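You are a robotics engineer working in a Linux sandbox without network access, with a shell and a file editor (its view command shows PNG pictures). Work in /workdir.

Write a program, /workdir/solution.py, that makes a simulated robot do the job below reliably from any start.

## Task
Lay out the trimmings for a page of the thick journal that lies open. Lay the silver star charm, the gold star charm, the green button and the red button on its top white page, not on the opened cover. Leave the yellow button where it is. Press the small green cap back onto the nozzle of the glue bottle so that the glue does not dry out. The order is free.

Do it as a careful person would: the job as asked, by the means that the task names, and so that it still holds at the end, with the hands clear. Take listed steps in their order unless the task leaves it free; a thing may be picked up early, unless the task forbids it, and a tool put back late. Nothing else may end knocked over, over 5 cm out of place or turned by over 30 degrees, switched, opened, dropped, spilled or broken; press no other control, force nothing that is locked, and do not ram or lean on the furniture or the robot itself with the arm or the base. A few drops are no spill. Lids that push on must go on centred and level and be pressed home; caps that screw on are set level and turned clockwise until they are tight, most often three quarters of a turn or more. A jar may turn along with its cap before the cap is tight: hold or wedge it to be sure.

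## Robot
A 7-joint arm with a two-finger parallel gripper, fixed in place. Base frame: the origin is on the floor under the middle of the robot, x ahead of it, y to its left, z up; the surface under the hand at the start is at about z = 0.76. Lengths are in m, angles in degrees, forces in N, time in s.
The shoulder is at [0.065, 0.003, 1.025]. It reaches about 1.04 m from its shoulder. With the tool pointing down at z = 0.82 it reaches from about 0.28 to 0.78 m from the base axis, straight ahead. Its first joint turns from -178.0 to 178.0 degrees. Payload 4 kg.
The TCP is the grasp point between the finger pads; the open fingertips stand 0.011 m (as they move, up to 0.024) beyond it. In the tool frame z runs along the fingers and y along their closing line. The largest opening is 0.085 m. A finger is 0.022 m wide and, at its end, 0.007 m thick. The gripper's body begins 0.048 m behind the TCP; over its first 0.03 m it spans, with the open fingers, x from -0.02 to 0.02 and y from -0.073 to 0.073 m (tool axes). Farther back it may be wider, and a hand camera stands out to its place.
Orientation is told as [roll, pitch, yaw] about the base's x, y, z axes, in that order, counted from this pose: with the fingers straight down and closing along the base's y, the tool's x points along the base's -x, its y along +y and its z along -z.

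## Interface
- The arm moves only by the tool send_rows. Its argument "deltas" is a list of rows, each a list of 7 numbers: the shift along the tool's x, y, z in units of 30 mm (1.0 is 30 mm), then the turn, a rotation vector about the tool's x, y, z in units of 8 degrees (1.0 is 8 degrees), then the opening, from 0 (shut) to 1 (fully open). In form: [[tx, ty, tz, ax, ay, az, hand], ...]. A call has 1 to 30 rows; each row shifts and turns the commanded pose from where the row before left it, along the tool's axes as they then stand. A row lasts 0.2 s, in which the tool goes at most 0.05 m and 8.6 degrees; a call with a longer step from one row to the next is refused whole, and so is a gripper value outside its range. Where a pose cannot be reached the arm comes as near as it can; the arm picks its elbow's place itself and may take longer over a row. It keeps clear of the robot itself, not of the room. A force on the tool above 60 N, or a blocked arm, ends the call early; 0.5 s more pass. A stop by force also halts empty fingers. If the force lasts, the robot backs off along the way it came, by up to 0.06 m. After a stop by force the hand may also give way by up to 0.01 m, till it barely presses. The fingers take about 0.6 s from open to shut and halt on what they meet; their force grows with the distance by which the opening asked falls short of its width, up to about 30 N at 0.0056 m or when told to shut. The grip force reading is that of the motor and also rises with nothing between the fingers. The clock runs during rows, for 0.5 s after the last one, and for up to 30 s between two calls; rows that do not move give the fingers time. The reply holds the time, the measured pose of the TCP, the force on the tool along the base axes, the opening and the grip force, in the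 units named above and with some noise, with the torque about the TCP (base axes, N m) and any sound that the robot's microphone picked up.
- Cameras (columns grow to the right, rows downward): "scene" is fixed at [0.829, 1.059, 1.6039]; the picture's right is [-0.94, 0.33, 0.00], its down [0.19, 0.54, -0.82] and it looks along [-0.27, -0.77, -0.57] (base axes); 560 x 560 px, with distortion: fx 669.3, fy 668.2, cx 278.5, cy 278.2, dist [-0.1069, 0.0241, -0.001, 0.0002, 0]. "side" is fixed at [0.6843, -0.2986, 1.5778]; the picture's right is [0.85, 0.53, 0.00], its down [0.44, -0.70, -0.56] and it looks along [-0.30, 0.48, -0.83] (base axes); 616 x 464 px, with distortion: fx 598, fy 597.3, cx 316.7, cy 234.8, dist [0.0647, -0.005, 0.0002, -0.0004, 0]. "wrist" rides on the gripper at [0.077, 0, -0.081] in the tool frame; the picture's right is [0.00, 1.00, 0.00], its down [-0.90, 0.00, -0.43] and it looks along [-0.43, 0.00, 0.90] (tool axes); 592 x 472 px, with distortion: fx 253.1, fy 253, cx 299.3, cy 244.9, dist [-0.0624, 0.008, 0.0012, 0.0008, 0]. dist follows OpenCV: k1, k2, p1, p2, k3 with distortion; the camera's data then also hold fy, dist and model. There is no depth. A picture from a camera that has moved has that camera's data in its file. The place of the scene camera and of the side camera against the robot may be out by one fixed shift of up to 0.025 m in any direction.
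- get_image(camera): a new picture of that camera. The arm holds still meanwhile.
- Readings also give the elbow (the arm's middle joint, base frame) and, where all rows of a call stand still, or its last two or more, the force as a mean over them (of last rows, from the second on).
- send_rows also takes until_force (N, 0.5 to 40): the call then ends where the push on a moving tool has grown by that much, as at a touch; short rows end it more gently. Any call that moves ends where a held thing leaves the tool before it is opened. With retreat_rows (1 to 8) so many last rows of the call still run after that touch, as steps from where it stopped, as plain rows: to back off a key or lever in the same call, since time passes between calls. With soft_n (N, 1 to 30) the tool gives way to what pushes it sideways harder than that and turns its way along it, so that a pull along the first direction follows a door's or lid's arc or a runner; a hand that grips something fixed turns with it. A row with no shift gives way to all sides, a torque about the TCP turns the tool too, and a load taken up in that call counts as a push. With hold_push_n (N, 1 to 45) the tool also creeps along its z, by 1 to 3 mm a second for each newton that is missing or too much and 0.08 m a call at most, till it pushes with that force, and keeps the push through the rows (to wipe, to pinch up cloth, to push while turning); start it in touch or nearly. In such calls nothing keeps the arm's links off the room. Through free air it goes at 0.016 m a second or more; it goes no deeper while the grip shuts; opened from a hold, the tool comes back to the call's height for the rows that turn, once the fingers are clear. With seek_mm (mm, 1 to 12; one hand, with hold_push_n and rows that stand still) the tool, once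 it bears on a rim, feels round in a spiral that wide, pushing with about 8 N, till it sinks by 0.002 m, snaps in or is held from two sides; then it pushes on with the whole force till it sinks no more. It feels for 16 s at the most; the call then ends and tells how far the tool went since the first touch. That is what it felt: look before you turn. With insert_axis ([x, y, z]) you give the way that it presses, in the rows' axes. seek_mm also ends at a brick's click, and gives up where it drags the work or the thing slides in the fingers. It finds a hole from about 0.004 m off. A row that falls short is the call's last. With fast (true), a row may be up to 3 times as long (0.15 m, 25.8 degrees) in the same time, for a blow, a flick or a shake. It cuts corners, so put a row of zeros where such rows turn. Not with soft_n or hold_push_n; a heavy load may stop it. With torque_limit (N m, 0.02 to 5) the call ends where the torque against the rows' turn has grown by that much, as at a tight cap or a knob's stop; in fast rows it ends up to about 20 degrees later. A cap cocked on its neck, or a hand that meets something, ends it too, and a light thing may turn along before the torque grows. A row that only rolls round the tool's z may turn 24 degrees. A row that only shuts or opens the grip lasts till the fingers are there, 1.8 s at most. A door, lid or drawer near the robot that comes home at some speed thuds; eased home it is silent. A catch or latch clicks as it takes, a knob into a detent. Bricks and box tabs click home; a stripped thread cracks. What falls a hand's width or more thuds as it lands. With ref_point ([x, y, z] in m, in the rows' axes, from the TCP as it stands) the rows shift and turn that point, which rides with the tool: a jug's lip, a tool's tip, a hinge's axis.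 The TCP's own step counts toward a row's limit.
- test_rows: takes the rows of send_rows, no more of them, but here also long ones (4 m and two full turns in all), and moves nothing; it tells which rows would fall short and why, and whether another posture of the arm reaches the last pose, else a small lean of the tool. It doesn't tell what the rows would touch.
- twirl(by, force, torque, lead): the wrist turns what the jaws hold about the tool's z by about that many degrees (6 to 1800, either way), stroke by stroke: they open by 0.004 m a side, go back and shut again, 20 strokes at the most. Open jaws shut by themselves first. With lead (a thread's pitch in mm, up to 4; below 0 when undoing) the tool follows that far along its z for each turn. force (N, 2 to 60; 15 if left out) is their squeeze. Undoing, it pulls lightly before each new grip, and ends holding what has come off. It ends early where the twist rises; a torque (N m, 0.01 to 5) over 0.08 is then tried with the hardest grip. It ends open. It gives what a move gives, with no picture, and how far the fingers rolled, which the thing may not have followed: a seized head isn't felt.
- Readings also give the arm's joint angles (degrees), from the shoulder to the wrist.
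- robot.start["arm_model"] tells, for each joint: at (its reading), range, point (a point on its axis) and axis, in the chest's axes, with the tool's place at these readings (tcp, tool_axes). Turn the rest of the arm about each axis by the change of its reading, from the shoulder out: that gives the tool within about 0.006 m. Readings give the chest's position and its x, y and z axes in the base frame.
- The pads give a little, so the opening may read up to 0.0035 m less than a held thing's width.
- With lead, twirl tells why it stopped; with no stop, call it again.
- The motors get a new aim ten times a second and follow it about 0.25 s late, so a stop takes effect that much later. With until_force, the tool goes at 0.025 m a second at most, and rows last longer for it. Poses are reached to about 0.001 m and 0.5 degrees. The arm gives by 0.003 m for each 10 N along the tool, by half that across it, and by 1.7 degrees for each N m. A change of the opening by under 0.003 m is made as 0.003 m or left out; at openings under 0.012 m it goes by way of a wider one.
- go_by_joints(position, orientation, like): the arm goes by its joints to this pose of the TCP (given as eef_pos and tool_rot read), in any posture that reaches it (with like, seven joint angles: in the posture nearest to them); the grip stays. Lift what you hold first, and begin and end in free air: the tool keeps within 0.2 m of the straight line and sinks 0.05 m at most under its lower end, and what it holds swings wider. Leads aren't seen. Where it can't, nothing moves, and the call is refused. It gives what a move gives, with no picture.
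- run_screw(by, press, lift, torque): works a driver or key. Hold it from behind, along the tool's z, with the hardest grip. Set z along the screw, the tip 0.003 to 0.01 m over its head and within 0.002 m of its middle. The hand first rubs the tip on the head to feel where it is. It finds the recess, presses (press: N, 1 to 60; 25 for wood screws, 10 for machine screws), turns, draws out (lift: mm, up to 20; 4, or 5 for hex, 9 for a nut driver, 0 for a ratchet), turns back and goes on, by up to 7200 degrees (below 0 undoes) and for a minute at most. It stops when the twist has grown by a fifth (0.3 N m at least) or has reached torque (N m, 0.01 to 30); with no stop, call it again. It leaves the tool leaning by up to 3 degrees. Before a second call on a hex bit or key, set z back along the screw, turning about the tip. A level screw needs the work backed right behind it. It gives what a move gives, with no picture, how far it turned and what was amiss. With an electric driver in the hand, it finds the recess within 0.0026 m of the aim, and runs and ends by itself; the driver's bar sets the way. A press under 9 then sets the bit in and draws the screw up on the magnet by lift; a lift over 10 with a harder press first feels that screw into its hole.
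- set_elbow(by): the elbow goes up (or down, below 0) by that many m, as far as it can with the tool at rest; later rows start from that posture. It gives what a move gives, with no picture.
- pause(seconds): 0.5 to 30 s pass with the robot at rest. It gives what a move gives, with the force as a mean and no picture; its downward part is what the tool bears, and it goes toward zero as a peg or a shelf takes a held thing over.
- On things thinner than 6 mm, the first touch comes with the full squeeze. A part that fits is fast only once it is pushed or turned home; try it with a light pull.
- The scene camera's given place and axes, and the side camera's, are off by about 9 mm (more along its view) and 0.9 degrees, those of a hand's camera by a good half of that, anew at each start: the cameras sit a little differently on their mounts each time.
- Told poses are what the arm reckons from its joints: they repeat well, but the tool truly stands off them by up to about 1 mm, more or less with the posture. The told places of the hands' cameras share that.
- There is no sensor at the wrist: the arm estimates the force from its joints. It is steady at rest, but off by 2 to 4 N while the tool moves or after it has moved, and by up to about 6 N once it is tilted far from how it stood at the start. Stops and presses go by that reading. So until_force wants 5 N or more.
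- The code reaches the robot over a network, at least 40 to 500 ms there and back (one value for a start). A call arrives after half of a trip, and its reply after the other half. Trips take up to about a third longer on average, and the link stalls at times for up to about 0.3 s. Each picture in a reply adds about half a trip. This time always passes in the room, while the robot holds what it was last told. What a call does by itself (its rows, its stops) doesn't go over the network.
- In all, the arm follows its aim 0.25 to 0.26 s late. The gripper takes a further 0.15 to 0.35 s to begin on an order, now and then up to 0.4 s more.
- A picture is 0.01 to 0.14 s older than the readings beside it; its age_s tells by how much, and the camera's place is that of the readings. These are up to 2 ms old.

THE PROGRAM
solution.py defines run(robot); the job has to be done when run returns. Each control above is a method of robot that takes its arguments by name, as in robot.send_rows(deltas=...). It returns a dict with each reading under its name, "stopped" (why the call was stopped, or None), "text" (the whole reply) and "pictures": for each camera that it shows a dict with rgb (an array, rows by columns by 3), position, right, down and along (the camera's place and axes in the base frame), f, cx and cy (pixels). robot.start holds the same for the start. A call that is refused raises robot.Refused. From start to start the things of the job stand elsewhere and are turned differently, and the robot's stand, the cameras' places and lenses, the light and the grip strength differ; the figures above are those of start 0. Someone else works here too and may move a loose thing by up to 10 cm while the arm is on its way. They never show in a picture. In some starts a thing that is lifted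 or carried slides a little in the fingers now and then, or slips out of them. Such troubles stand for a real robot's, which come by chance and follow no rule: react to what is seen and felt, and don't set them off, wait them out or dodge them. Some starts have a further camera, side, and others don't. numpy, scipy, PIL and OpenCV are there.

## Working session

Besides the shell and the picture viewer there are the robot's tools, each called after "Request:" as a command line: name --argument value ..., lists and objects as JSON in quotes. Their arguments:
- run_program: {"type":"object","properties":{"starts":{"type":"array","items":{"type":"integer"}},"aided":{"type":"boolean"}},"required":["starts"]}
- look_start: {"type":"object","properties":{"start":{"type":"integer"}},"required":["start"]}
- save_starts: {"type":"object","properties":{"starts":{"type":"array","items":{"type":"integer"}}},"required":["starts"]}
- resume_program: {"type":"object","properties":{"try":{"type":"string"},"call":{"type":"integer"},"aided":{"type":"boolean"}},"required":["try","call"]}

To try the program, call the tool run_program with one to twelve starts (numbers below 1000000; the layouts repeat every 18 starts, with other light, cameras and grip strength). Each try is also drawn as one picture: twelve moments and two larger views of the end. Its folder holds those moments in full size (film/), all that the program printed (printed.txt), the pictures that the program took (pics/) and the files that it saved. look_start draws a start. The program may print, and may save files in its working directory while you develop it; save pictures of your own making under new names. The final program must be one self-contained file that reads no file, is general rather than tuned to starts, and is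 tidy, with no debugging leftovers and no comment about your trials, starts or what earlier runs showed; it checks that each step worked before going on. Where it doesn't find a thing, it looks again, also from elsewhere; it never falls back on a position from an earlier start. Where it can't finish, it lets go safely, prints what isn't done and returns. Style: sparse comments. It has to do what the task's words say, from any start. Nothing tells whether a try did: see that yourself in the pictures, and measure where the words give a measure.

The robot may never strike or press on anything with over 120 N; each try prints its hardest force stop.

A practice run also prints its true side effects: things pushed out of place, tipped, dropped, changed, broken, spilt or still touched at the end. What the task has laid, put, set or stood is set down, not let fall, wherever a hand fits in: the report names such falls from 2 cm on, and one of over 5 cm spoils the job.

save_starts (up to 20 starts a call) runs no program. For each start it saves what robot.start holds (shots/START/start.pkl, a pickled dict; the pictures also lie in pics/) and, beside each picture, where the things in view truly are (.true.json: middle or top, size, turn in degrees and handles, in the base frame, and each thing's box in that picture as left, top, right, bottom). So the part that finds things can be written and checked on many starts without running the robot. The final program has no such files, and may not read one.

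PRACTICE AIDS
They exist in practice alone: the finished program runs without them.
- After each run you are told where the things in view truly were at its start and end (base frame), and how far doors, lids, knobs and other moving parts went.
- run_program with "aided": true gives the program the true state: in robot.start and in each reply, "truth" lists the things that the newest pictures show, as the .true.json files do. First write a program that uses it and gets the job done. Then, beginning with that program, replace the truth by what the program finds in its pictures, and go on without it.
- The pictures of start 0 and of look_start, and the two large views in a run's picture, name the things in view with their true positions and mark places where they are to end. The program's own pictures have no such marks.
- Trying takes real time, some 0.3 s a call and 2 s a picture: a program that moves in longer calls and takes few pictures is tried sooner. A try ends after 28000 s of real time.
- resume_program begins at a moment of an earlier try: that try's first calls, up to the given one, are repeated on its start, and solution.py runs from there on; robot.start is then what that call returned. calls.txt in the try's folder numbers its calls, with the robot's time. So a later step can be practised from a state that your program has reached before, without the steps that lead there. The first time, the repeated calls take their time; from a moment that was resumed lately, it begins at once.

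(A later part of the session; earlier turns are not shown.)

```bash
cd /workdir; ls runs/009_start4 runs/009_start4/film; sed -n '/slipped/,$p' runs/009_start4/log.txt | grep -vE "^stock|look|bottle" | cut -c1-170 | sed -n '14,62p'; sed -n '38,50p' runs/009_start4/calls.txt
```

```text
runs/009_start4:
calls.txt
film
film.png
log.txt
pics
printed.txt
solution.py
views.pkl

runs/009_start4/film:
00_0s.png
01_20s.png
02_31s.png
03_71s.png
04_91s.png
05_103s.png
06_126s.png
07_141s.png
08_169s.png
09_199s.png
10_222s.png
11_257s.png
    send 4 {'until_force': 6} at [0.3522, 0.1659, 0.7838] turn -90 lean -0.1 w 0.0284 F [-3.0, -1.5, 0.6] q [52, 34, 32, 128, -38, 28, -81] t 141.1 stopped in row 4: the 
    send 2  at [0.3525, 0.1657, 0.7842] turn -91 lean 0.0 w 0.0216 F [-0.5, -0.9, 2.3] q [53, 34, 32, 128, -38, 28, -81] t 142.6  
    send 3  at [0.3524, 0.1654, 0.8293] turn -91 lean 0.0 w 0.0216 F [-0.3, -1.5, 0.4] q [59, 28, 39, 126, -30, 36, -88] t 144.1  
    send 5  at [0.3521, 0.1651, 1.0499] turn -91 lean -0.0 w 0.0216 F [-0.6, -0.7, -1.6] q [75, 5, 50, 102, -4, 75, -114] t 145.8  
DONE pick [] False
  way [0.6772, 0.0909, 0.8454] 8.3817 0.0 0.0 cost 0.0 rank 0
  ! send Trouble('it slipped from the fingers')
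  ! lay Trouble('it slipped from the fingers')
    send 10  at [0.5907, 0.1106, 1.0493] turn -88 lean 4.9 w 0.0852 F [-0.5, -1.7, -1.0] q [36, 38, 46, 61, -21, 91, -85] t 152.4  
    send 14  at [0.5903, 0.1107, 1.0512] turn 12 lean 19.8 w 0.0852 F [-0.1, -1.5, -0.8] q [29, 19, 24, 87, -10, 56, 9] t 156.3  
    send 14  at [0.5902, 0.1103, 1.0501] turn 112 lean 5.0 w 0.0852 F [-0.2, -1.0, 0.0] q [10, 33, 3, 60, -7, 88, 105] t 160.3  
page 1.0s True ([0.7154, 0.1251, 0.822], 285, 0.96)
  way [0.644, 0.1529, 0.8491] 104.6682 0.0 0.0 cost 0.0089 rank 0
    send 2  at [0.6446, 0.1528, 1.0507] turn 104 lean -0.0 w 0.0852 F [-0.9, -0.5, -0.2] q [17, 44, 6, 40, -4, 96, 92] t 170.0  
    send 4  at [0.6443, 0.1534, 0.8927] turn 105 lean -0.2 w 0.0288 F [-1.4, -0.8, -0.6] q [18, 47, 6, 63, -4, 70, 93] t 172.3  
  again star ([0.0, -0.3, 0.0], 0.84)
    send 2  at [0.6439, 0.1525, 0.8582] turn 105 lean 0.1 w 0.0288 F [-0.8, -0.6, 0.3] q [17, 49, 5, 66, -4, 66, 93] t 173.9  
    send 4 {'until_force': 6} at [0.6442, 0.1528, 0.8459] turn 104 lean 0.0 w 0.0288 F [-2.6, -2.9, 4.6] q [17, 50, 5, 66, -4, 64, 93] t 175.4  : thud
  ! pick Trouble('the fingers did not get down beside it')
    send 3  at [0.6437, 0.1532, 0.8882] turn 105 lean 0.2 w 0.0288 F [-1.2, -0.9, -2.0] q [17, 47, 5, 64, -4, 68, 92] t 176.7  
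    send 4  at [0.6436, 0.1531, 1.0491] turn 105 lean 0.0 w 0.0288 F [-1.8, -0.7, -1.8] q [17, 44, 6, 41, -4, 95, 92] t 178.3  
    send 2  at [0.6448, 0.1527, 1.0506] turn 114 lean 5.0 w 0.0852 F [-1.2, -0.8, -0.7] q [13, 45, 3, 38, -7, 98, 102] t 179.9  
    send 14  at [0.6448, 0.153, 1.0509] turn 15 lean 20.3 w 0.0852 F [-2.4, -0.2, 1.0] q [29, 27, 24, 75, -15, 60, 11] t 183.7  
    send 14  at [0.6441, 0.1525, 1.0493] turn -85 lean 5.3 w 0.0852 F [-2.2, -1.0, -1.7] q [31, 48, 45, 40, -26, 100, -88] t 187.6  
page 0.9s True ([0.7166, 0.1236, 0.822], 285, 0.97)
  way [0.6446, 0.1504, 0.8463] -75.5717 0.0 0.0 cost 0.0516 rank 0
    send 2  at [0.645, 0.1512, 1.0506] turn -76 lean -0.0 w 0.0852 F [-1.6, -3.0, -0.3] q [28, 46, 41, 42, -29, 99, -77] t 195.2  
    send 4  at [0.6444, 0.1503, 0.891] turn -75 lean -0.4 w 0.0284 F [0.1, -0.5, -0.4] q [32, 51, 40, 64, -31, 76, -71] t 197.1  
  again star ([-0.3, 0.8, 0.0], 0.87)
    send 2  at [0.6437, 0.1514, 0.8552] turn -75 lean -0.1 w 0.0284 F [-1.5, -0.9, -0.3] q [32, 53, 39, 67, -32, 70, -70] t 198.6  
    send 1  at [0.6444, 0.1506, 0.8553] turn -75 lean -0.5 w 0.0284 F [-1.2, -0.6, -1.3] q [32, 53, 39, 67, -32, 70, -69] t 199.5  
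    send 1  at [0.6441, 0.1513, 0.8548] turn -75 lean -0.3 w 0.0284 F [-0.7, -0.2, -1.5] q [32, 53, 39, 67, -32, 71, -70] t 200.4  
    send 4 {'until_force': 6} at [0.6444, 0.1516, 0.8457] turn -75 lean -0.4 w 0.028 F [-0.5, -0.2, 0.7] q [32, 54, 38, 67, -33, 69, -69] t 202.2 stopped in row 4: the fo
    send 2  at [0.6443, 0.1517, 0.8465] turn -75 lean -0.4 w 0.022 F [-0.8, 0.3, 0.4] q [32, 54, 38, 67, -33, 69, -69] t 203.7  
    send 3  at [0.6443, 0.1513, 0.8908] turn -76 lean -0.4 w 0.022 F [-2.7, -0.9, -1.7] q [32, 51, 39, 64, -31, 75, -71] t 205.0  
    send 4  at [0.6437, 0.1516, 1.0509] turn -75 lean -0.3 w 0.022 F [-2.9, -1.4, -1.5] q [27, 46, 39, 42, -28, 99, -77] t 206.5  
DONE pick [] False
  way [0.6661, 0.1337, 0.8454] 12.4396 0.0 0.0 cost 0.0 rank 0
    send 12  at [0.6664, 0.1333, 1.0485] turn 12 lean 0.0 w 0.022 F [-1.0, -1.6, -0.9] q [19, 48, 24, 34, -18, 100, 7] t 209.9  
page 0.8s True ([0.719, 0.1237, 0.822], 286, 0.97)
    send 4  at [0.6659, 0.1344, 0.8916] turn 12 lean -0.0 w 0.022 F [-3.0, -0.4, 0.3] q [23, 51, 24, 58, -19, 74, 11] t 212.6  
    send 15 {'until_force': 6} at [0.6667, 0.133, 0.8463] turn 12 lean -0.2 w 0.022 F [-3.1, 0.3, 1.2] q [22, 54, 23, 62, -20, 69, 12] t 216.1 stopped in row 14: the forc
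    send 2  at [0.6668, 0.133, 0.8463] turn 12 lean -0.2 w 0.0284 F [-2.7, 0.7, 0.3] q [22, 54, 23, 62, -20, 69, 12] t 217.6  
    send 3  at [0.6656, 0.1337, 0.891] turn 12 lean -0.2 w 0.0284 F [-0.1, -0.5, -0.3] q [22, 51, 24, 59, -19, 74, 10] t 218.9  
  again star ([0.4, 0.3, 0.0], 0.88)
    send 3  at [0.6651, 0.1341, 0.9353] turn 12 lean -0.2 w 0.0284 F [-1.2, -1.1, -1.7] q [22, 49, 24, 54, -18, 80, 10] t 220.6  
    send 3  at [0.6647, 0.1333, 1.0502] turn 12 lean 0.2 w 0.0284 F [-0.8, -0.1, -0.5] q [19, 47, 23, 35, -17, 100, 6] t 222.0  
DONE lay ['star'] False
    send 14  at [0.5401, 0.3597, 1.0197] turn -90 lean 0.3 w 0.0284 F [-1.3, -0.1, 0.2] q [53, 46, 43, 49, -29, 94, -112] t 225.5  
38 92.1 s send_rows
39 92.3 s get_image
40 94.2 s send_rows
41 94.4 s get_image
42 95.7 s send_rows
43 96.6 s send_rows
44 97.5 s send_rows
45 99.1 s send_rows
46 101.6 s send_rows
47 102.9 s send_rows
48 104.6 s send_rows
49 104.8 s test_rows
50 109.2 s send_rows
```

```bash
cd /workdir && ls && wc -l src/*.py dev/*.py && cat mk.sh && cat src/a_head.py src/b_view.py
```

```text
__pycache__
dev
m_scene0.png
m_scene1.png
m_scene2.png
m_side0.png
m_side1.png
m_side2.png
m_wrist0.png
m_wrist1.png
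m_wrist2.png
mk.sh
pics
runs
shots
solution.py
src
start0
truths.py
v.png
v2.png
    11 src/a_head.py
   140 src/b_view.py
   154 src/c_flat.py
   137 src/d_solid.py
    86 src/e_page.py
   117 src/f_arm.py
    83 src/g_plan.py
   359 src/h_job.py
    35 dev/base.py
    32 dev/base2.py
    34 dev/data.py
    35 dev/hook.py
    14 dev/kin.py
    13 dev/mont.py
  1087 dev/sol.py
     8 dev/t1.py
     7 dev/t_4.py
    11 dev/t_b.py
     7 dev/t_cal.py
    18 dev/t_col.py
    17 dev/t_flat.py
    10 dev/t_flat2.py
    13 dev/t_p.py
    17 dev/t_p2.py
    11 dev/t_show.py
    25 dev/t_solid.py
    20 dev/x_hold.py
  2501 total
#!/bin/bash
cd /workdir; cat src/*.py > solution.py; for f in "$@"; do cat dev/$f.py >> solution.py; done; python -m py_compile solution.py && wc -l solution.py
"""Lay four trimmings on the journal's top page and press the cap onto the glue bottle."""
import functools
import itertools

import cv2
import numpy as np
from scipy.optimize import least_squares, minimize
from scipy.spatial.transform import Rotation

TABLE = 0.76
UP = np.array([0.0, 0.0, 1.0])


# ---------------------------------------------------------------- pictures

class View:
    """One picture with its camera; `mount` is the shared correction of that camera's place."""

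    def __init__(self, picture, mount, tool=None, width=0.085):
        self.rgb = np.ascontiguousarray(picture["rgb"][:, :, :3], np.uint8)
        self.told_at = np.array(picture["position"], float)
        axes = np.array([picture["right"], picture["down"], picture["along"]], float).T
        self.told_axes = Rotation.from_matrix(axes).as_matrix()
        self.focal = np.array([picture["f"], picture.get("fy", picture["f"])], float)
        self.middle = np.array([picture["cx"], picture["cy"]], float)
        self.dist = np.array(picture.get("dist", np.zeros(5)), float)
        self.tool, self.width, self.blobs = tool, width, None
        self.remount(mount)

    def remount(self, mount):
        self.at = self.told_at + self.told_axes @ mount[:3]
        self.axes = self.told_axes @ Rotation.from_rotvec(mount[3:]).as_matrix()
        self._free = None

    def project(self, points):
        local = (np.asarray(points, float) - self.at) @ self.axes
        depth = np.maximum(local[..., 2], 1e-6)
        x, y = np.clip(local[..., 0] / depth, -2, 2), np.clip(local[..., 1] / depth, -2, 2)
        k1, k2, p1, p2, k3 = self.dist
        r2 = x * x + y * y
        gain = 1 + r2 * (k1 + r2 * (k2 + r2 * k3))
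        bent = np.stack([x * gain + 2 * p1 * x * y + p2 * (r2 + 2 * x * x),
                         y * gain + p1 * (r2 + 2 * y * y) + 2 * p2 * x * y], -1)
        return np.where(local[..., 2:] > 0.01, bent * self.focal + self.middle, -1e4)

    def local_rays(self, pixels):
        flat = (np.asarray(pixels, float).reshape(-1, 1, 2) - self.middle) / self.focal
        flat = cv2.undistortPointsIter(flat, np.eye(3), self.dist, None, None, (3, 30, 1e-9))
        return unit(np.c_[flat.reshape(-1, 2), np.ones(len(flat))])

    def on_level(self, pixels, z):
        rays = self.local_rays(pixels) @ self.axes.T
        return self.at + rays * ((z - self.at[2]) / np.minimum(rays[:, 2], -1e-3))[:, None]

    @property
    def free(self):
        """Where the picture is not covered by the hand."""
        if self._free is None:
            self._free = np.ones(self.rgb.shape[:2], np.uint8)
            if self.tool is not None:
                place, axes = self.tool
                for corners in finger_boxes(self.width):
                    pixels = self.project(place + corners[corners[:, 2] > -0.2] @ axes.T)
                    cv2.fillConvexPoly(self._free, cv2.convexHull(pixels.round().astype(np.int32)), 0)
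                self._free = cv2.erode(self._free, np.ones((5, 5), np.uint8))
        return self._free

    def sample(self, points, image=None):
        """The picture's values at a grid of points in space, and which of them are seen."""
        pixels = self.project(points).astype(np.float32)
        values = cv2.remap(self.rgb if image is None else image, pixels, None, cv2.INTER_LINEAR,
                           borderMode=cv2.BORDER_REPLICATE)
        return values, cv2.remap(self.free, pixels, None, cv2.INTER_NEAREST) > 0


def unit(v):
    return v / np.linalg.norm(v, axis=-1, keepdims=True)


def box(xs, ys, zs):
    return np.array(list(itertools.product(xs, ys, zs)), float)


def tip_reach(width):
    """How far the fingertips stand beyond the TCP."""
    return float(np.interp(width, [0.02, 0.034, 0.051, 0.07, 0.085], [0.024, 0.0231, 0.0208, 0.0165, 0.011]))


def finger_boxes(width):
    """Convex pieces that enclose the fingers and their links, in the tool frame."""
    tip, half = tip_reach(width), width / 2
    pieces = [box((-0.03, 0.03), (-0.04, 0.04), (-0.075, -0.06))]
    for side in (-1, 1):
        pad = box((-0.011, 0.011), (half, half + 0.0075), (tip, tip - 0.038))
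        back = np.r_[box((-0.008, 0.008), (half + 0.007, half + 0.013), (tip - 0.008,)),
                     box((-0.014, 0.014), (half, half + 0.021), (tip - 0.04,))]
        links = np.r_[box((-0.02, 0.02), (half + 0.001, half + 0.023), (tip - 0.04,)),
                      box((-0.02, 0.02), (half - 0.001,), (tip - 0.052,)),
                      box((-0.02, 0.02), (0.006, 0.058 + half * 0.35), (-0.05, -0.07))]
        pieces += [p * (1, side, 1) for p in (pad, back, links)]
    return pieces


def level_grid(low, high, z, step):
    """Points of a level rectangle; rows run along y and columns along x."""
    x, y = np.meshgrid(np.arange(low[0], high[0] + step / 2, step), np.arange(low[1], high[1] + step / 2, step))
    return np.dstack([x, y, np.full_like(x, z)])


def calibrate(views):
    """The wrist camera's mount, from making the rays to matched features meet."""
    sift = cv2.SIFT_create(900, contrastThreshold=0.02)
    features = []
    for view in views:
        mask = cv2.erode(view.free, np.ones((15, 15), np.uint8))
        keys, marks = sift.detectAndCompute(cv2.cvtColor(view.rgb, cv2.COLOR_RGB2GRAY), mask)
        if len(keys) > 10:
            # SIFT's doubled first octave shifts its points by a quarter pixel.
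            features.append((view, view.local_rays(cv2.KeyPoint_convert(keys) - 0.25), marks))
    pairs = []
    for (a, rays_a, marks_a), (b, rays_b, marks_b) in itertools.combinations(features, 2):
        if not 0.05 < np.linalg.norm(a.at - b.at) < 0.45:
            continue
        found = [(m.queryIdx, m.trainIdx) for m, n in cv2.BFMatcher().knnMatch(marks_a, marks_b, k=2)
                 if m.distance < 0.75 * n.distance]
        if len(found) >= 10:
            i, j = np.array(found).T
            pairs.append((a, b, rays_a[i], rays_b[j]))

    def misses(mount, pair):
        a, b, rays_a, rays_b = pair
        turn = Rotation.from_rotvec(mount[3:]).as_matrix()
        u, v = rays_a @ (a.told_axes @ turn).T, rays_b @ (b.told_axes @ turn).T
        base = b.told_at - a.told_at + (b.told_axes - a.told_axes) @ mount[:3]
        across = np.cross(base, v)
        slope = np.hypot(np.linalg.norm(across, axis=1), np.linalg.norm(np.cross(base, u), axis=1))
        return (u * across).sum(1) / slope * a.focal[0]

    mount = np.zeros(6)
    for gate, scale in ((14, 3.0), (4, 1.0), (2, 0.5)):
        kept = [(a, b, u[good], v[good]) for a, b, u, v in pairs
                for good in [np.abs(misses(mount, (a, b, u, v))) < gate] if good.sum() >= 8]
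        if len(kept) < 6:
            return None

        def residuals(m):
            soft = [scale * np.arctan(misses(m, p) / scale) * min(1, 40 / len(p[2])) ** 0.5 for p in kept]
            return np.concatenate(soft + [m[:3] / 0.008, m[3:] / 0.015])

        mount = least_squares(residuals, mount, x_scale=0.002).x
    return mount
```

```bash
cd /workdir && cat src/c_flat.py src/d_solid.py
```

```text
# ---------------------------------------------------------------- stars and buttons

STAR_R, BUTTON_R, WINDOW_R, HALF_THICK = 0.012, 0.0108, 0.0155, 0.002


@functools.lru_cache(None)
def stencils(step):
    """A round window and the outlines within it: the button first, then the star at each turn."""
    n, fine = 2 * int(WINDOW_R / step) + 1, 8
    turns = np.arange(0, 72, 3 if step < 0.001 else 9)

    def drawn(radii, angles):
        canvas = np.zeros((n * fine, n * fine), np.uint8)
        corners = np.c_[radii * np.cos(angles), radii * np.sin(angles)] / step * fine + (n * fine - 1) / 2
        cv2.fillPoly(canvas, [(corners * 16).round().astype(np.int32)], 255, shift=4)
        return cv2.resize(canvas, (n, n), interpolation=cv2.INTER_AREA).astype(np.float32) / 255

    around, points = np.linspace(0, 2 * np.pi, 60, endpoint=False), np.radians(np.arange(10) * 36.0)
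    window = drawn(WINDOW_R, around)
    shapes = [drawn(BUTTON_R, around)]
    shapes += [drawn(np.tile([STAR_R, STAR_R * 0.46], 5), points + np.radians(t)) for t in turns]
    kernels = []
    for shape in shapes:
        shape = cv2.GaussianBlur(shape, (0, 0), max(0.5, 0.0005 / step))
        shape -= (shape * window).sum() / window.sum()
        kernels.append(shape * window / np.sqrt((shape * shape * window).sum()))
    return window, shapes, kernels, turns


def tones(rgb, light=0.45):
    """Lab colours in which brightness counts for less than hue."""
    lab = cv2.cvtColor(np.float32(rgb) / 255, cv2.COLOR_RGB2Lab)
    return (lab - np.float32([70, 0, 0])) * np.float32([light, 1, 1])


def colour_name(rgb):
    r, g, b = np.asarray(rgb, float) + 4
    if r > 1.35 * g and g - b < 0.3 * (r - b):
        return "red"
    if g > 1.06 * r and g > 1.03 * b:
        return "green"
    return "yellow" if g > 1.2 * b and g - b > 0.6 * (r - b) else "other"


def find_flat(view, low, high, z, step, least):
    """Stars and buttons on a level: where an outline explains the colours in its window."""
    window, shapes, kernels, turns = stencils(step)
    grid = level_grid(np.subtract(low[:2], WINDOW_R), np.add(high[:2], WINDOW_R), z, step)
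    rgb, seen = view.sample(grid)
    whole = cv2.filter2D(np.float32(seen), -1, window, borderType=cv2.BORDER_CONSTANT) > 0.93 * window.sum()
    if not whole.any():
        return []
    image = tones(rgb)
    spread = cv2.filter2D(image ** 2, -1, window) - cv2.filter2D(image, -1, window) ** 2 / window.sum()
    spread = spread.sum(2) + 1.5 * window.sum()
    fits = np.array([(cv2.filter2D(image, -1, k) ** 2).sum(2) / spread for k in kernels]) * whole
    best = fits.max(0)
    reach = 2 * int(0.008 / step) + 1
    found = []
    for row, col in np.argwhere((best >= least) & (best == cv2.dilate(best, np.ones((reach, reach))))):
        which, n = int(fits[:, row, col].argmax()), len(window) // 2
        patch = cv2.getRectSubPix(rgb, (2 * n + 1, 2 * n + 1), (float(col), float(row)))
        inner, outer = patch[shapes[which] > 0.9], patch[(shapes[which] < 0.1) & (window > 0.5)]
        kind = "star" if which else colour_name(inner.mean(0)) + " button"
        found.append(dict(kind=kind, at=grid[row, col].copy(), turn=float(turns[which - 1]), view=view,
                          score=float(best[row, col]), inner=inner.mean(0), outer=outer.mean(0)))
    return found


def edge_directions(image):
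    """Per pixel, the edge's direction as a doubled-angle vector, and its energy."""
    gx, gy = (np.atleast_3d(cv2.Sobel(image, cv2.CV_32F, dx, 1 - dx, scale=0.125)) for dx in (1, 0))
    return np.dstack([(gx * gx - gy * gy).sum(2), (2 * gx * gy).sum(2)]), (gx * gx + gy * gy).sum(2)


def find_outline(view, kind, at, radius):
    """A star or button in a close view, by its outline alone, which glare leaves intact."""
    step = 0.0004
    _, shapes, _, turns = stencils(step)
    grid = level_grid(at[:2] - radius - WINDOW_R, at[:2] + radius + WINDOW_R, at[2], step)
    rgb, seen = view.sample(grid)
    directions, energy = edge_directions(cv2.GaussianBlur(tones(rgb, 1.0), (0, 0), 0.8))
    directions *= (seen / (energy + 0.6))[:, :, None]
    fits = []
    for shape in shapes[1:] if kind == "star" else shapes[:1]:
        wanted, weight = edge_directions(cv2.GaussianBlur(shape, (0, 0), 0.8))
        fits.append(cv2.matchTemplate(directions, wanted / weight.sum(), cv2.TM_CCORR))
    best = np.max(fits, 0)
    cells = np.argwhere(best >= best.max() - 0.05 * abs(best.max())).mean(0) + len(shapes[0]) // 2
    return dict(kind=kind, at=grid[0, 0] + step * np.array([cells[1], cells[0], 0]), score=float(best.max()))


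def meet(sightings, z):
    """The point nearest to the rays of the sightings; their level z holds where the rays don't tell."""
    normal, total = np.outer(UP, UP) * 1e-3, UP * z * 1e-3
    for seen in sightings:
        ray = unit(seen["at"] - seen["view"].at)
        across = (np.eye(3) - np.outer(ray, ray)) * (0.3 / np.linalg.norm(seen["at"] - seen["view"].at)) ** 2
        normal, total = normal + across, total + across @ seen["at"]
    return np.linalg.solve(normal, total)


def in_sight(view, at, radius=WINDOW_R, farthest=0.5):
    ring = at + radius * np.array([[[1, 0, 0], [-1, 0, 0], [0, 1, 0], [0, -1, 0], [0, 0, 0]]])
    return np.linalg.norm(view.at - at) < farthest and view.sample(ring)[1].all()


def weigh_flat(views, kind, at):
    """Place in space and mean score of a star or button that is thought to lie near `at`."""
    views = [v for v in views if in_sight(v, at)]
    for margin in (0.008, 0.003):
        sightings = []
        for view in views:
            found = [f for f in find_flat(view, at - margin, at + margin, at[2], 0.0006, 0.5) if f["kind"] == kind]
            sightings += sorted(found, key=lambda f: -f["score"])[:1]
        if not sightings:
            return None
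        at = meet(sightings, at[2])
    # One view in three may be spoilt by glare or by something in front.
    scores = sorted((f["score"] for f in sightings), reverse=True) + [0.0] * (len(views) - len(sightings))
    best = max(sightings, key=lambda f: f["score"])
    return dict(best, at=at, floor=at[2] - HALF_THICK, votes=len(sightings),
                score=float(np.mean(scores[:max(1, round(len(views) * 0.6))])))


def search_flat(views, low, high, levels):
    """All stars and buttons that several views agree on, the most certain first."""
    things = []
    for z in np.add(levels, HALF_THICK):
        hints = []
        for view in views:
            near_low, near_high = np.maximum(low, view.at[:2] - 0.33), np.minimum(high, view.at[:2] + 0.33)
            if (near_low < near_high).all():
                hints += [f for f in find_flat(view, near_low, near_high, z, 0.0013, 0.55) if "other" not in f["kind"]]
        tried = []
        for hint in sorted(hints, key=lambda f: -f["score"]):
            alike = [f for f in hints if f["kind"] == hint["kind"] and apart(f["at"], hint["at"]) < 0.008]
            if len(alike) >= min(2, len(views)) and all(apart(hint["at"], t) > 0.012 for t in tried):
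                tried.append(hint["at"])
                thing = weigh_flat(views, hint["kind"], np.mean([f["at"] for f in alike], 0))
                printed_on_blue = thing and thing["outer"][2] > 1.2 * thing["outer"][0]
                if thing and thing["score"] > 0.66 and abs(thing["at"][2] - z) < 0.016 and not printed_on_blue:
                    things.append(thing)
    kept = []
    for thing in sorted(things, key=lambda f: -f["score"]):
        if all(apart(thing["at"], k["at"]) > 0.012 for k in kept):
            kept.append(thing)
    return kept


def apart(a, b):
    return float(np.hypot(a[0] - b[0], a[1] - b[1]))


# ---------------------------------------------------------------- cap and bottle

# Outlines of turned parts as (radius, height over the foot).
CAP = ((0.0062, 0.0004), (0.004, 0.0205))
COLLAR = ((0.0125, 0.13), (0.0127, 0.1423), (0.0052, 0.147))
CAPPED = COLLAR + ((0.004, 0.1735),)
ROUND = np.stack([f(np.radians(np.arange(0, 360, 15))) for f in (np.cos, np.sin)], 1)


def green_blobs(view):
    """Green patches of a picture, each with its reach in every direction of ROUND."""
    if view.blobs is not None:
        return view.blobs
    soft = cv2.GaussianBlur(np.float32(view.rgb), (0, 0), 0.7)
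    r, g, b = np.moveaxis(soft, 2, 0)
    seeds = ((g - r) > 0.08 * (g + r + 25)) & (g > 0.9 * b) & (view.free > 0)
    # This is near zero on the green plastic in any shade, so an edge lies at half of what is behind it.
    pale = view.rgb[:, :, 0] - np.float32(0.6) * view.rgb[:, :, 1]
    behind = cv2.dilate(r - 0.6 * g, np.ones((7, 7), np.uint8))
    count, labels, stats, centres = cv2.connectedComponentsWithStats(np.uint8(seeds))
    open_space = cv2.erode(view.free, np.ones((5, 5), np.uint8), borderValue=0)
    view.blobs = []
    for label in range(1, count):
        left, top, wide, high, area = stats[label]
        if not 15 <= area <= 20000:
            continue
        left, top = max(left - 4, 0), max(top - 4, 0)
        window = np.s_[top:top + high + 8, left:left + wide + 8]
        own = np.uint8(labels[window] == label)
        near = cv2.dilate(own, cv2.getStructuringElement(cv2.MORPH_ELLIPSE, (5, 5)))
        inside = np.where(near > 0, np.maximum(behind[window], 30) * 0.5 - pale[window], -20)
        inside = np.where(behind[window] < 30, own * 40.0 - 20, inside)
        fine = cv2.resize(np.float32(inside), None, fx=4, fy=4, interpolation=cv2.INTER_LINEAR)
        points = cv2.findNonZero(np.uint8(fine > 0))
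        if points is None:
            continue
        hull = np.float32((cv2.convexHull(points)[:, 0] + 0.5) / 4 - 0.5 + (left, top))
        size = cv2.contourArea(hull)
        if size > 10 and (fine > 0).sum() / 16 > 0.6 * size:
            ends = hull[(hull @ ROUND.T).argmax(0)]
            col, row = np.clip(ends.round().astype(int), 0, np.array(labels.shape[::-1]) - 1).T
            view.blobs.append(dict(view=view, hull=hull, size=size, middle=ends.mean(0), reach=(ends * ROUND).sum(1),
                                   sure=open_space[row, col] > 0))
    return view.blobs


def turned_part(profile, foot, axis=UP):
    across = unit(np.cross(axis, [0.3, 0.1, 0.05]))
    ring = ROUND @ np.array([across, np.cross(axis, across)])
    return np.concatenate([foot + height * axis + radius * ring for radius, height in profile])


def overlap(blob, points):
    outline = cv2.convexHull(np.float32(blob["view"].project(points)))
    common = cv2.intersectConvexConvex(outline, blob["hull"])[0]
    return common / (cv2.contourArea(outline) + blob["size"] - common)


def lying_axis(heading):
    slope = (CAP[0][0] - CAP[1][0]) / CAP[1][1]
    return unit(np.array([np.cos(heading), np.sin(heading), -slope]))


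def weigh_solid(views, profile, middle, heading=None, firm=0.01):
    """Fit a turned part near `middle`: upright, or lying toward a heading. Its height holds to about `firm`."""
    half = (profile[0][1] + profile[-1][1]) / 2

    def posed(x):
        axis = UP if heading is None else lying_axis(x[3] * 100)
        return turned_part(profile, x[:3] - half * axis, axis)

    def residuals(x):
        points = posed(x)
        misses = [((b["view"].project(points) @ ROUND.T).max(0) - b["reach"]) for b in blobs]
        misses = [(m - np.median(m[b["sure"]]) * 0.7)[b["sure"]] for m, b in zip(misses, blobs)]
        return np.concatenate(misses + [[(x[2] - middle[2]) / firm * 0.7]])

    x = np.array(middle if heading is None else [*middle, heading / 100], float)
    views = [v for v in views if in_sight(v, x[:3], profile[0][0], 0.55)]
    for least in (0.08, 0.45):
        blobs = []
        for view in views:
            spot = view.project(x[:3])
            near = [b for b in green_blobs(view) if np.linalg.norm(b["middle"] - spot) < 60 and b["sure"].sum() > 12]
            best = max(near, key=lambda b: overlap(b, posed(x)), default=None)
            if best is not None and overlap(best, posed(x)) > least:
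                blobs.append(best)
        if not blobs:
            return None
        x = least_squares(residuals, x, x_scale=0.001, loss="soft_l1", f_scale=0.5, xtol=1e-5, max_nfev=30).x
    scores = sorted((overlap(b, posed(x)) for b in blobs), reverse=True) + [0.0] * (len(views) - len(blobs))
    return dict(at=x[:3], heading=None if heading is None else x[3] * 100, votes=len(blobs),
                score=float(np.mean(scores[:max(1, round(len(views) * 0.6))])))


def hints_of_solid(views, profile, z, low, high):
    """Places on a level at which green patches of about the part's size coincide."""
    half = (profile[0][1] + profile[-1][1]) / 2
    hints = []
    for view in views:
        for blob in green_blobs(view):
            at = view.on_level(blob["middle"], z)[0]
            if (low <= at[:2]).all() and (at[:2] <= high).all() and np.linalg.norm(at - view.at) < 0.55:
                if overlap(blob, turned_part(profile, at - half * UP)) > 0.35:
                    hints.append(at)
    places = []
    for at in hints:
        if all(apart(at, p) > 0.008 for p in places):
            places.append(np.median([h for h in hints if apart(h, at) < 0.012], 0))
    return places


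def find_bottle(views, profile, low, high):
    z = TABLE + (profile[0][1] + profile[-1][1]) / 2
    firm = 0.01 if len(views) > 1 else 0.0005
    found = [weigh_solid(views, profile, at, firm=firm) for at in hints_of_solid(views, profile, z, low, high)]
    found = [f for f in found if f and f["score"] > 0.8 and abs(f["at"][2] - z) < 0.008]
    return max(found, key=lambda f: f["score"] + 0.02 * f["votes"], default=None)


def weigh_cap(views, at, firm=0.01):
    """The cap near `at`, which is a point of the surface that it stands or lies on."""
    found = [weigh_solid(views, CAP, at + 0.0105 * UP, firm=firm)]
    if not found[0] or found[0]["score"] < 0.85:
        found += [weigh_solid(views, CAP, at + 0.005 * UP, h, firm) for h in np.radians([0, 60, 120, 180, 240, 300])]
    best = max(filter(None, found), key=lambda f: f["score"], default=None)
    if best and best["score"] > 0.75:
        return dict(best, kind="cap", floor=best["at"][2] - (0.0105 if best["heading"] is None else 0.005))
    return None


def search_cap(views, low, high, levels):
    found = [weigh_cap(views, at - 0.008 * UP) for z in levels for at in hints_of_solid(views, CAP, z + 0.008, low, high)]
    found = [f for f in found if f and f["votes"] >= min(2, len(views)) and TABLE - 0.006 < f["floor"] < 0.86]
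    return sorted(found, key=lambda f: -f["score"])[:1]
```

```bash
cd /workdir && cat src/e_page.py src/f_arm.py src/g_plan.py
```

```text
# ---------------------------------------------------------------- table and journal

SPINE_Z, PAGE_Z = 0.825, 0.822
PAGE_HALF = np.array([0.056, 0.086])


def wood_colour(views):
    """The usual colour of the table in front of the robot."""
    grid = level_grid((0.3, -0.3), (0.52, 0.45), TABLE, 0.01)
    return np.median(np.concatenate([rgb[seen] for rgb, seen in (v.sample(grid) for v in views)]), 0)


def against_wood(rgb, wood):
    """Brightness, blueness and greenness as logarithms, all zero for the table's wood."""
    r, g, b = np.moveaxis(np.log((cv2.GaussianBlur(np.float32(rgb), (0, 0), 0.8) + 3) / (wood + 3)), -1, 0)
    return r, b - r, g - r - 0.45 * (b - r)


def bare_table(views, wood, grid):
    """Where on a grid at table level any view shows plain wood."""
    bare = np.zeros(grid.shape[:2], bool)
    for view in views:
        rgb, seen = view.sample(grid)
        light, blue, green = against_wood(rgb, wood)
        near = np.linalg.norm(grid - view.at, axis=2) < 0.55
        bare |= seen & near & (light > -0.7) & (np.abs(blue + 0.02) < 0.14) & (np.abs(green) < 0.06)
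    return bare


def page_frame(page):
    """Axes of the page on the level: from the spine to the free edge, and along the spine."""
    c, s = np.cos(page["turn"]), np.sin(page["turn"])
    return np.array([[c, s, 0.0], [-s, c, 0.0]])


def on_page(page, at, margin=0.0):
    return bool((np.abs(page_frame(page) @ (at - page["at"])) < PAGE_HALF - margin).all()) and at[2] > PAGE_Z - 0.012


def find_page(views, wood, low, high):
    """The white page, by the strip of kraft cover that adjoins it along the spine."""
    step = 0.002
    grid = level_grid(np.subtract(low, 0.16), np.add(high, 0.16), SPINE_Z, step)
    maps = np.zeros((*grid.shape[:2], 3), np.float32)
    for view in views:
        rgb, seen = view.sample(grid)
        light, blue, green = against_wood(rgb, wood)
        kraft = np.clip(2 - np.abs(blue + 0.34) / 0.09, 0, 1) * (np.abs(green - 0.06) < 0.09) * (light > -0.7)
        white = np.clip((blue - 0.1) / 0.1, 0, 1) * (light > -0.35)
        slant = np.linalg.norm(grid - view.at, axis=2) / (view.at[2] - SPINE_Z)
        maps += np.dstack([kraft, white, np.ones_like(kraft)]) * (seen * (slant < 1.7) / slant ** 4)[:, :, None]
    known = maps[:, :, 2:] > 0
    maps = np.float32(np.dstack([maps[:, :, :2] / np.maximum(maps[:, :, 2:], 1e-6), known]))

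    def patch(u, w):
        return box(np.arange(*u, 0.004), np.arange(w[0], w[1] + 0.001, 0.004), (0,))[:, :2]

    cover, sheet = patch((-0.1, -0.063), (-0.096, 0.096)), patch((-0.056, 0.04), (-0.08, 0.08))
    rim = np.r_[patch((-0.06, -0.05), (-0.08, 0.08)), patch((-0.1, -0.063), (0.1, 0.12)),
                patch((-0.1, -0.063), (-0.12, -0.1))]
    parts = ((cover, 0, 0.6), (sheet, 1, 0.4), (rim, 0, -0.6))

    def scores(poses):
        c, s = np.cos(poses[:, 2:]), np.sin(poses[:, 2:])
        total = 0
        for points, channel, weight in parts:
            x = poses[:, :1] + c * points[:, 0] - s * points[:, 1] - grid[0, 0, 0]
            y = poses[:, 1:2] + s * points[:, 0] + c * points[:, 1] - grid[0, 0, 1]
            values = cv2.remap(maps, np.float32(x / step), np.float32(y / step), cv2.INTER_LINEAR).mean(1)
            total = total + weight * values[:, channel] / np.maximum(values[:, 2], 0.75)
        return total

    places = level_grid(low, high, 0, 0.012).reshape(-1, 3)
    places = places[cv2.remap(cv2.blur(maps[:, :, 1], (35, 35)), np.float32((places[None, :, :2] - grid[0, 0, :2]) / step),
                              None, cv2.INTER_NEAREST)[0] > 0.4]
    if not len(places):
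        return None
    tries = [places + (0, 0, turn) for turn in np.radians(np.arange(0, 360, 10))]
    best = max((poses[scores(poses).argmax()] for poses in tries), key=lambda pose: scores(pose[None])[0])
    around = box(*[(-2, -1, 0, 1, 2)] * 3) * (1, 1, 15)
    for size in (0.004, 0.004, 0.002, 0.001):
        values = scores(best + around * size)
        best = best + size * around[values > values.max() - 0.004].mean(0)
    return dict(at=np.array([*best[:2], PAGE_Z]), turn=best[2], score=float(values.max()))


# ---------------------------------------------------------------- arm

SHOULDER = np.array([0.06, 0.0, 1.025])
HAND_LENGTH, NEAREST, FARTHEST = 0.3095, 0.245, 0.718
HIGH, NEAR = 1.05, 0.045


class Trouble(Exception):
    """A step did not work out."""


def orientation(turn, lean):
    """Tool axes with the camera's side toward `turn` and the fingertips leaning that way by `lean`."""
    angles = np.stack([-np.asarray(lean), turn], -1)
    return Rotation.from_euler("yz", angles, degrees=True).as_matrix() @ np.diag([1.0, -1.0, -1.0])


def bearing(at):
    return float(np.degrees(np.arctan2(at[1] - SHOULDER[1], at[0] - SHOULDER[0])))


def wrapped(angle, period=360.0):
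    return (angle + period / 2) % period - period / 2


def stretch(at, axes):
    """How far the wrist is from the shoulder."""
    return np.linalg.norm(at - HAND_LENGTH * axes[..., 2] - SHOULDER, axis=-1)


def hover_over(at, axes, z=HIGH):
    """The place at height z that is nearest to being over `at` and within reach."""
    wrist = np.array([at[0], at[1], z]) - HAND_LENGTH * axes[:, 2] - SHOULDER
    excess = np.hypot(*wrist[:2]) - np.sqrt(max((FARTHEST - 0.01) ** 2 - wrist[2] ** 2, 0.01))
    return np.array([*(at[:2] - max(excess, 0) * unit(wrist[:2])), z])


class Arm:
    def __init__(self, robot):
        self.robot, self.reading = robot, robot.start
        self.opening, self.holding = 0.0865, False
        self.mount, self.turn, self.snapped = np.zeros(6), 0.0, False

    @property
    def at(self):
        return np.array(self.reading["eef_pos"], float)

    @property
    def axes(self):
        return Rotation.from_euler("xyz", self.reading["tool_rot"], degrees=True).as_matrix() @ np.diag([-1.0, 1.0, -1.0])

    @property
    def width(self):
        return self.reading["grip_width"]

    @property
    def lean(self):
        return np.degrees(np.arctan2(self.axes[2, 0], -self.axes[2, 2]))

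    def rows(self, stops, step=0.045, swing=7.5):
        """Rows that lead along straight lines through stops of (place, turn, lean)."""
        rows, at, axes, angles = [], self.at, self.axes, np.array([self.turn, self.lean])
        for goal, *goal_angles in stops:
            change = goal_angles - angles
            count = int(max(np.linalg.norm(goal - at) / step, np.linalg.norm(change) / swing)) + 1
            for i in range(1, count + 1):
                ahead = orientation(*(angles + change * i / count))
                twist = Rotation.from_matrix(axes.T @ ahead).as_rotvec(degrees=True)
                rows.append([*map(float, np.r_[(goal - at) @ axes / count / 0.03, twist / 8]), self.opening / 0.0865])
                axes = ahead
            at, angles = goal, angles + change
        return rows

    def send(self, rows, **options):
        for first in range(0, len(rows), 23):
            self.reading = self.robot.send_rows(deltas=rows[first:first + 23], **options)
            self.turn += wrapped(np.degrees(np.arctan2(self.axes[0, 1], -self.axes[1, 1])) - self.turn)
            self.snapped |= any(sound in self.reading["text"].partition("heard")[2] for sound in ("snap", "click"))
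            if self.holding and self.width < 0.004:
                self.holding = False
                raise Trouble("it slipped from the fingers")
            if self.reading["stopped"]:
                return True
        return False

    def move(self, goal, turn=None, lean=None, within=0.004, step=0.045):
        stop = (np.asarray(goal, float), self.turn if turn is None else turn, self.lean if lean is None else lean)
        for _ in range(3):
            if self.send(self.rows([stop], step)) and np.linalg.norm(self.reading["force"]) > 20:
                raise Trouble("the hand met something")
            miss = np.linalg.norm(self.at - stop[0]) + 0.001 * max(abs(self.turn - stop[1]) + abs(self.lean - stop[2]) - 1, 0)
            if miss < within:
                return
        if miss > max(within, 0.004):
            raise Trouble("the arm fell short")

    def feel_down(self, lowest):
        """Sink until something is touched; tells whether it was."""
        goal = np.array([*self.at[:2], lowest])
        return self.send(self.rows([(goal, self.turn, self.lean)], 0.004), until_force=6)

    def grip(self, opening):
        self.opening, self.holding = opening, False
        self.send([[0.0] * 6 + [opening / 0.0865]] * 2)

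    def unfold(self):
        """Take up a plain posture with the elbow up, from which rows reach the whole table."""
        at = np.array([0.5, 0.1, HIGH + 0.03])
        self.reading = self.robot.go_by_joints(position=at.tolist(), orientation=[0, 0, -180],
                                               like=[bearing(at), 20, 0, 85, 0, 75, -bearing(at)])
        self.turn = 0.0

    def look(self):
        picture = self.robot.get_image(camera="wrist")["pictures"]["wrist"]
        return View(picture, self.mount, (self.at, self.axes), self.width)


# ---------------------------------------------------------------- choosing a way in

@functools.lru_cache(None)
def hand_points(width):
    """Points of the hand's underside in the tool frame."""
    tip, half = tip_reach(width), width / 2

    def plate(x, y, z, step=0.009):
        return box(*(np.linspace(a, b, int((b - a) / step) + 2) for a, b in (x, y)), (z,))

    disc = plate((-0.04, 0.04), (0, 0.04), -0.065)
    disc[:, :2] *= np.minimum(1, 0.04 / np.maximum(np.hypot(disc[:, 0], disc[:, 1]), 1e-6))[:, None]
    points = np.concatenate([
        plate((-0.011, 0.011), (half, half + 0.0075), tip, 0.004),
        plate((-0.008, 0.008), (half + 0.007, half + 0.013), tip - 0.008),
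        plate((-0.013, 0.013), (half, half + 0.017), tip - 0.024),
        plate((-0.02, 0.02), (half, half + 0.023), tip - 0.04),
        plate((-0.02, 0.02), (half + 0.02, half + 0.04), -0.035),
        plate((-0.02, 0.02), (0.04, 0.058 + 0.35 * half), -0.05), disc,
        plate((-0.058, -0.03), (0, 0.02), -0.085),
        plate((0.06, 0.104), (0, 0.022), -0.072, 0.015),
        plate((0.03, 0.085), (0, 0.049), -0.135, 0.015),
        *(plate((-0.058, 0.05), (0, 0.045), z, 0.025) for z in (-0.14, -0.19, -0.25, -0.32))])
    return np.r_[points, points * (1, -1, 1)]


def gap_to_bottle(points, bottle):
    radius = np.interp(points[..., 2], [0.885, 0.9, 0.91, 0.915], [0.019, 0.014, 0.014, 0.007])
    beside = np.linalg.norm(points[..., :2] - bottle[:2], axis=-1) - radius
    return np.maximum(beside, points[..., 2] - 0.936).min(-1)


def gap_to_thing(points, thing):
    radius, height = (0.007, 0.021) if thing["kind"] == "cap" and thing["heading"] is None else (0.012, 0.005)
    beside = np.linalg.norm(points[..., :2] - thing["at"][:2], axis=-1) - radius
    return np.maximum(beside, points[..., 2] - thing["floor"] - height).min(-1)


def gap_to_journal(points, page):
    u, w = np.moveaxis((points - page["at"]) @ page_frame(page).T, -1, 0)
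    top = np.interp(u, [-0.19, -0.06, 0.06], [0.818, 0.828, 0.858])
    return np.max([np.abs(u + 0.052) - 0.13, np.abs(w) - 0.104, points[..., 2] - top], 0).min(-1)


def clutter_around(views, wood, thing):
    """A function that tells how far points are from whatever covers the table beside a thing."""
    step = 0.001
    grid = level_grid(thing["at"][:2] - 0.08, thing["at"][:2] + 0.08, TABLE + HALF_THICK, step)
    bare = cv2.morphologyEx(np.uint8(bare_table(views, wood, grid)), cv2.MORPH_OPEN, np.ones((7, 7), np.uint8))
    bare[np.linalg.norm(grid[:, :, :2] - thing["at"][:2], axis=2) < 0.014] = 1
    bare = cv2.morphologyEx(bare, cv2.MORPH_CLOSE, np.ones((5, 5), np.uint8))
    distance = (cv2.distanceTransform(bare, cv2.DIST_L2, 5) - cv2.distanceTransform(1 - bare, cv2.DIST_L2, 5)) * step

    def gap(points):
        cells = np.clip(((points[..., :2] - grid[0, 0, :2]) / step).round().astype(int), 0, len(grid) - 1)
        return np.maximum(distance[cells[..., 1], cells[..., 0]], points[..., 2] - TABLE - 0.014).min(-1)

    return gap


def ways_in(tips, width, turns, leans, shifts, bottle, obstacles, preference):
    """Poses that bring the fingers' lowest corner to the height of `tips`, around that place, the best first.

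    `obstacles` are pairs of a gap function and the gap that is wanted."""
    turn, lean, shift = box(turns, leans, shifts).T
    axes = orientation(turn, lean)
    ahead = np.c_[np.cos(np.radians(turn)), np.sin(np.radians(turn)), 0 * turn]
    goal = tips + shift[:, None] * ahead - tip_reach(width) * axes[:, :, 2] + 0.011 * np.abs(axes[:, 2:, 0]) * UP
    hand = np.einsum("nij,pj->npi", axes, hand_points(width))
    cost = preference(turn, lean, shift) + np.maximum(np.abs(turn - bearing(tips)) - 120, 0) / 60
    usable = (stretch(goal, axes) > NEAREST) & (stretch(goal + NEAR * UP, axes) < FARTHEST)
    for gap, wanted in obstacles:
        cost += 3 * np.maximum(1 - gap(goal[:, None] + hand) / wanted, 0) ** 2
    if bottle is not None:
        hover = np.array([hover_over(g, a) for g, a in zip(goal, axes)])
        way = [goal] + [goal + NEAR * UP + part * (hover - goal - NEAR * UP) for part in (0.15, 0.3, 0.45)]
        gaps = np.min([gap_to_bottle(place[:, None] + hand, bottle) for place in way], 0)
        cost += 8 * np.maximum(1 - gaps / 0.016, 0) ** 2 + 0.3 * np.maximum(1 - gaps / 0.05, 0)
        usable &= gaps > 0.003
    return [dict(tips=tips, goal=goal[i], turn=turn[i], lean=lean[i], shift=shift[i], cost=cost[i])
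            for i in np.argsort(cost) if usable[i]]
```

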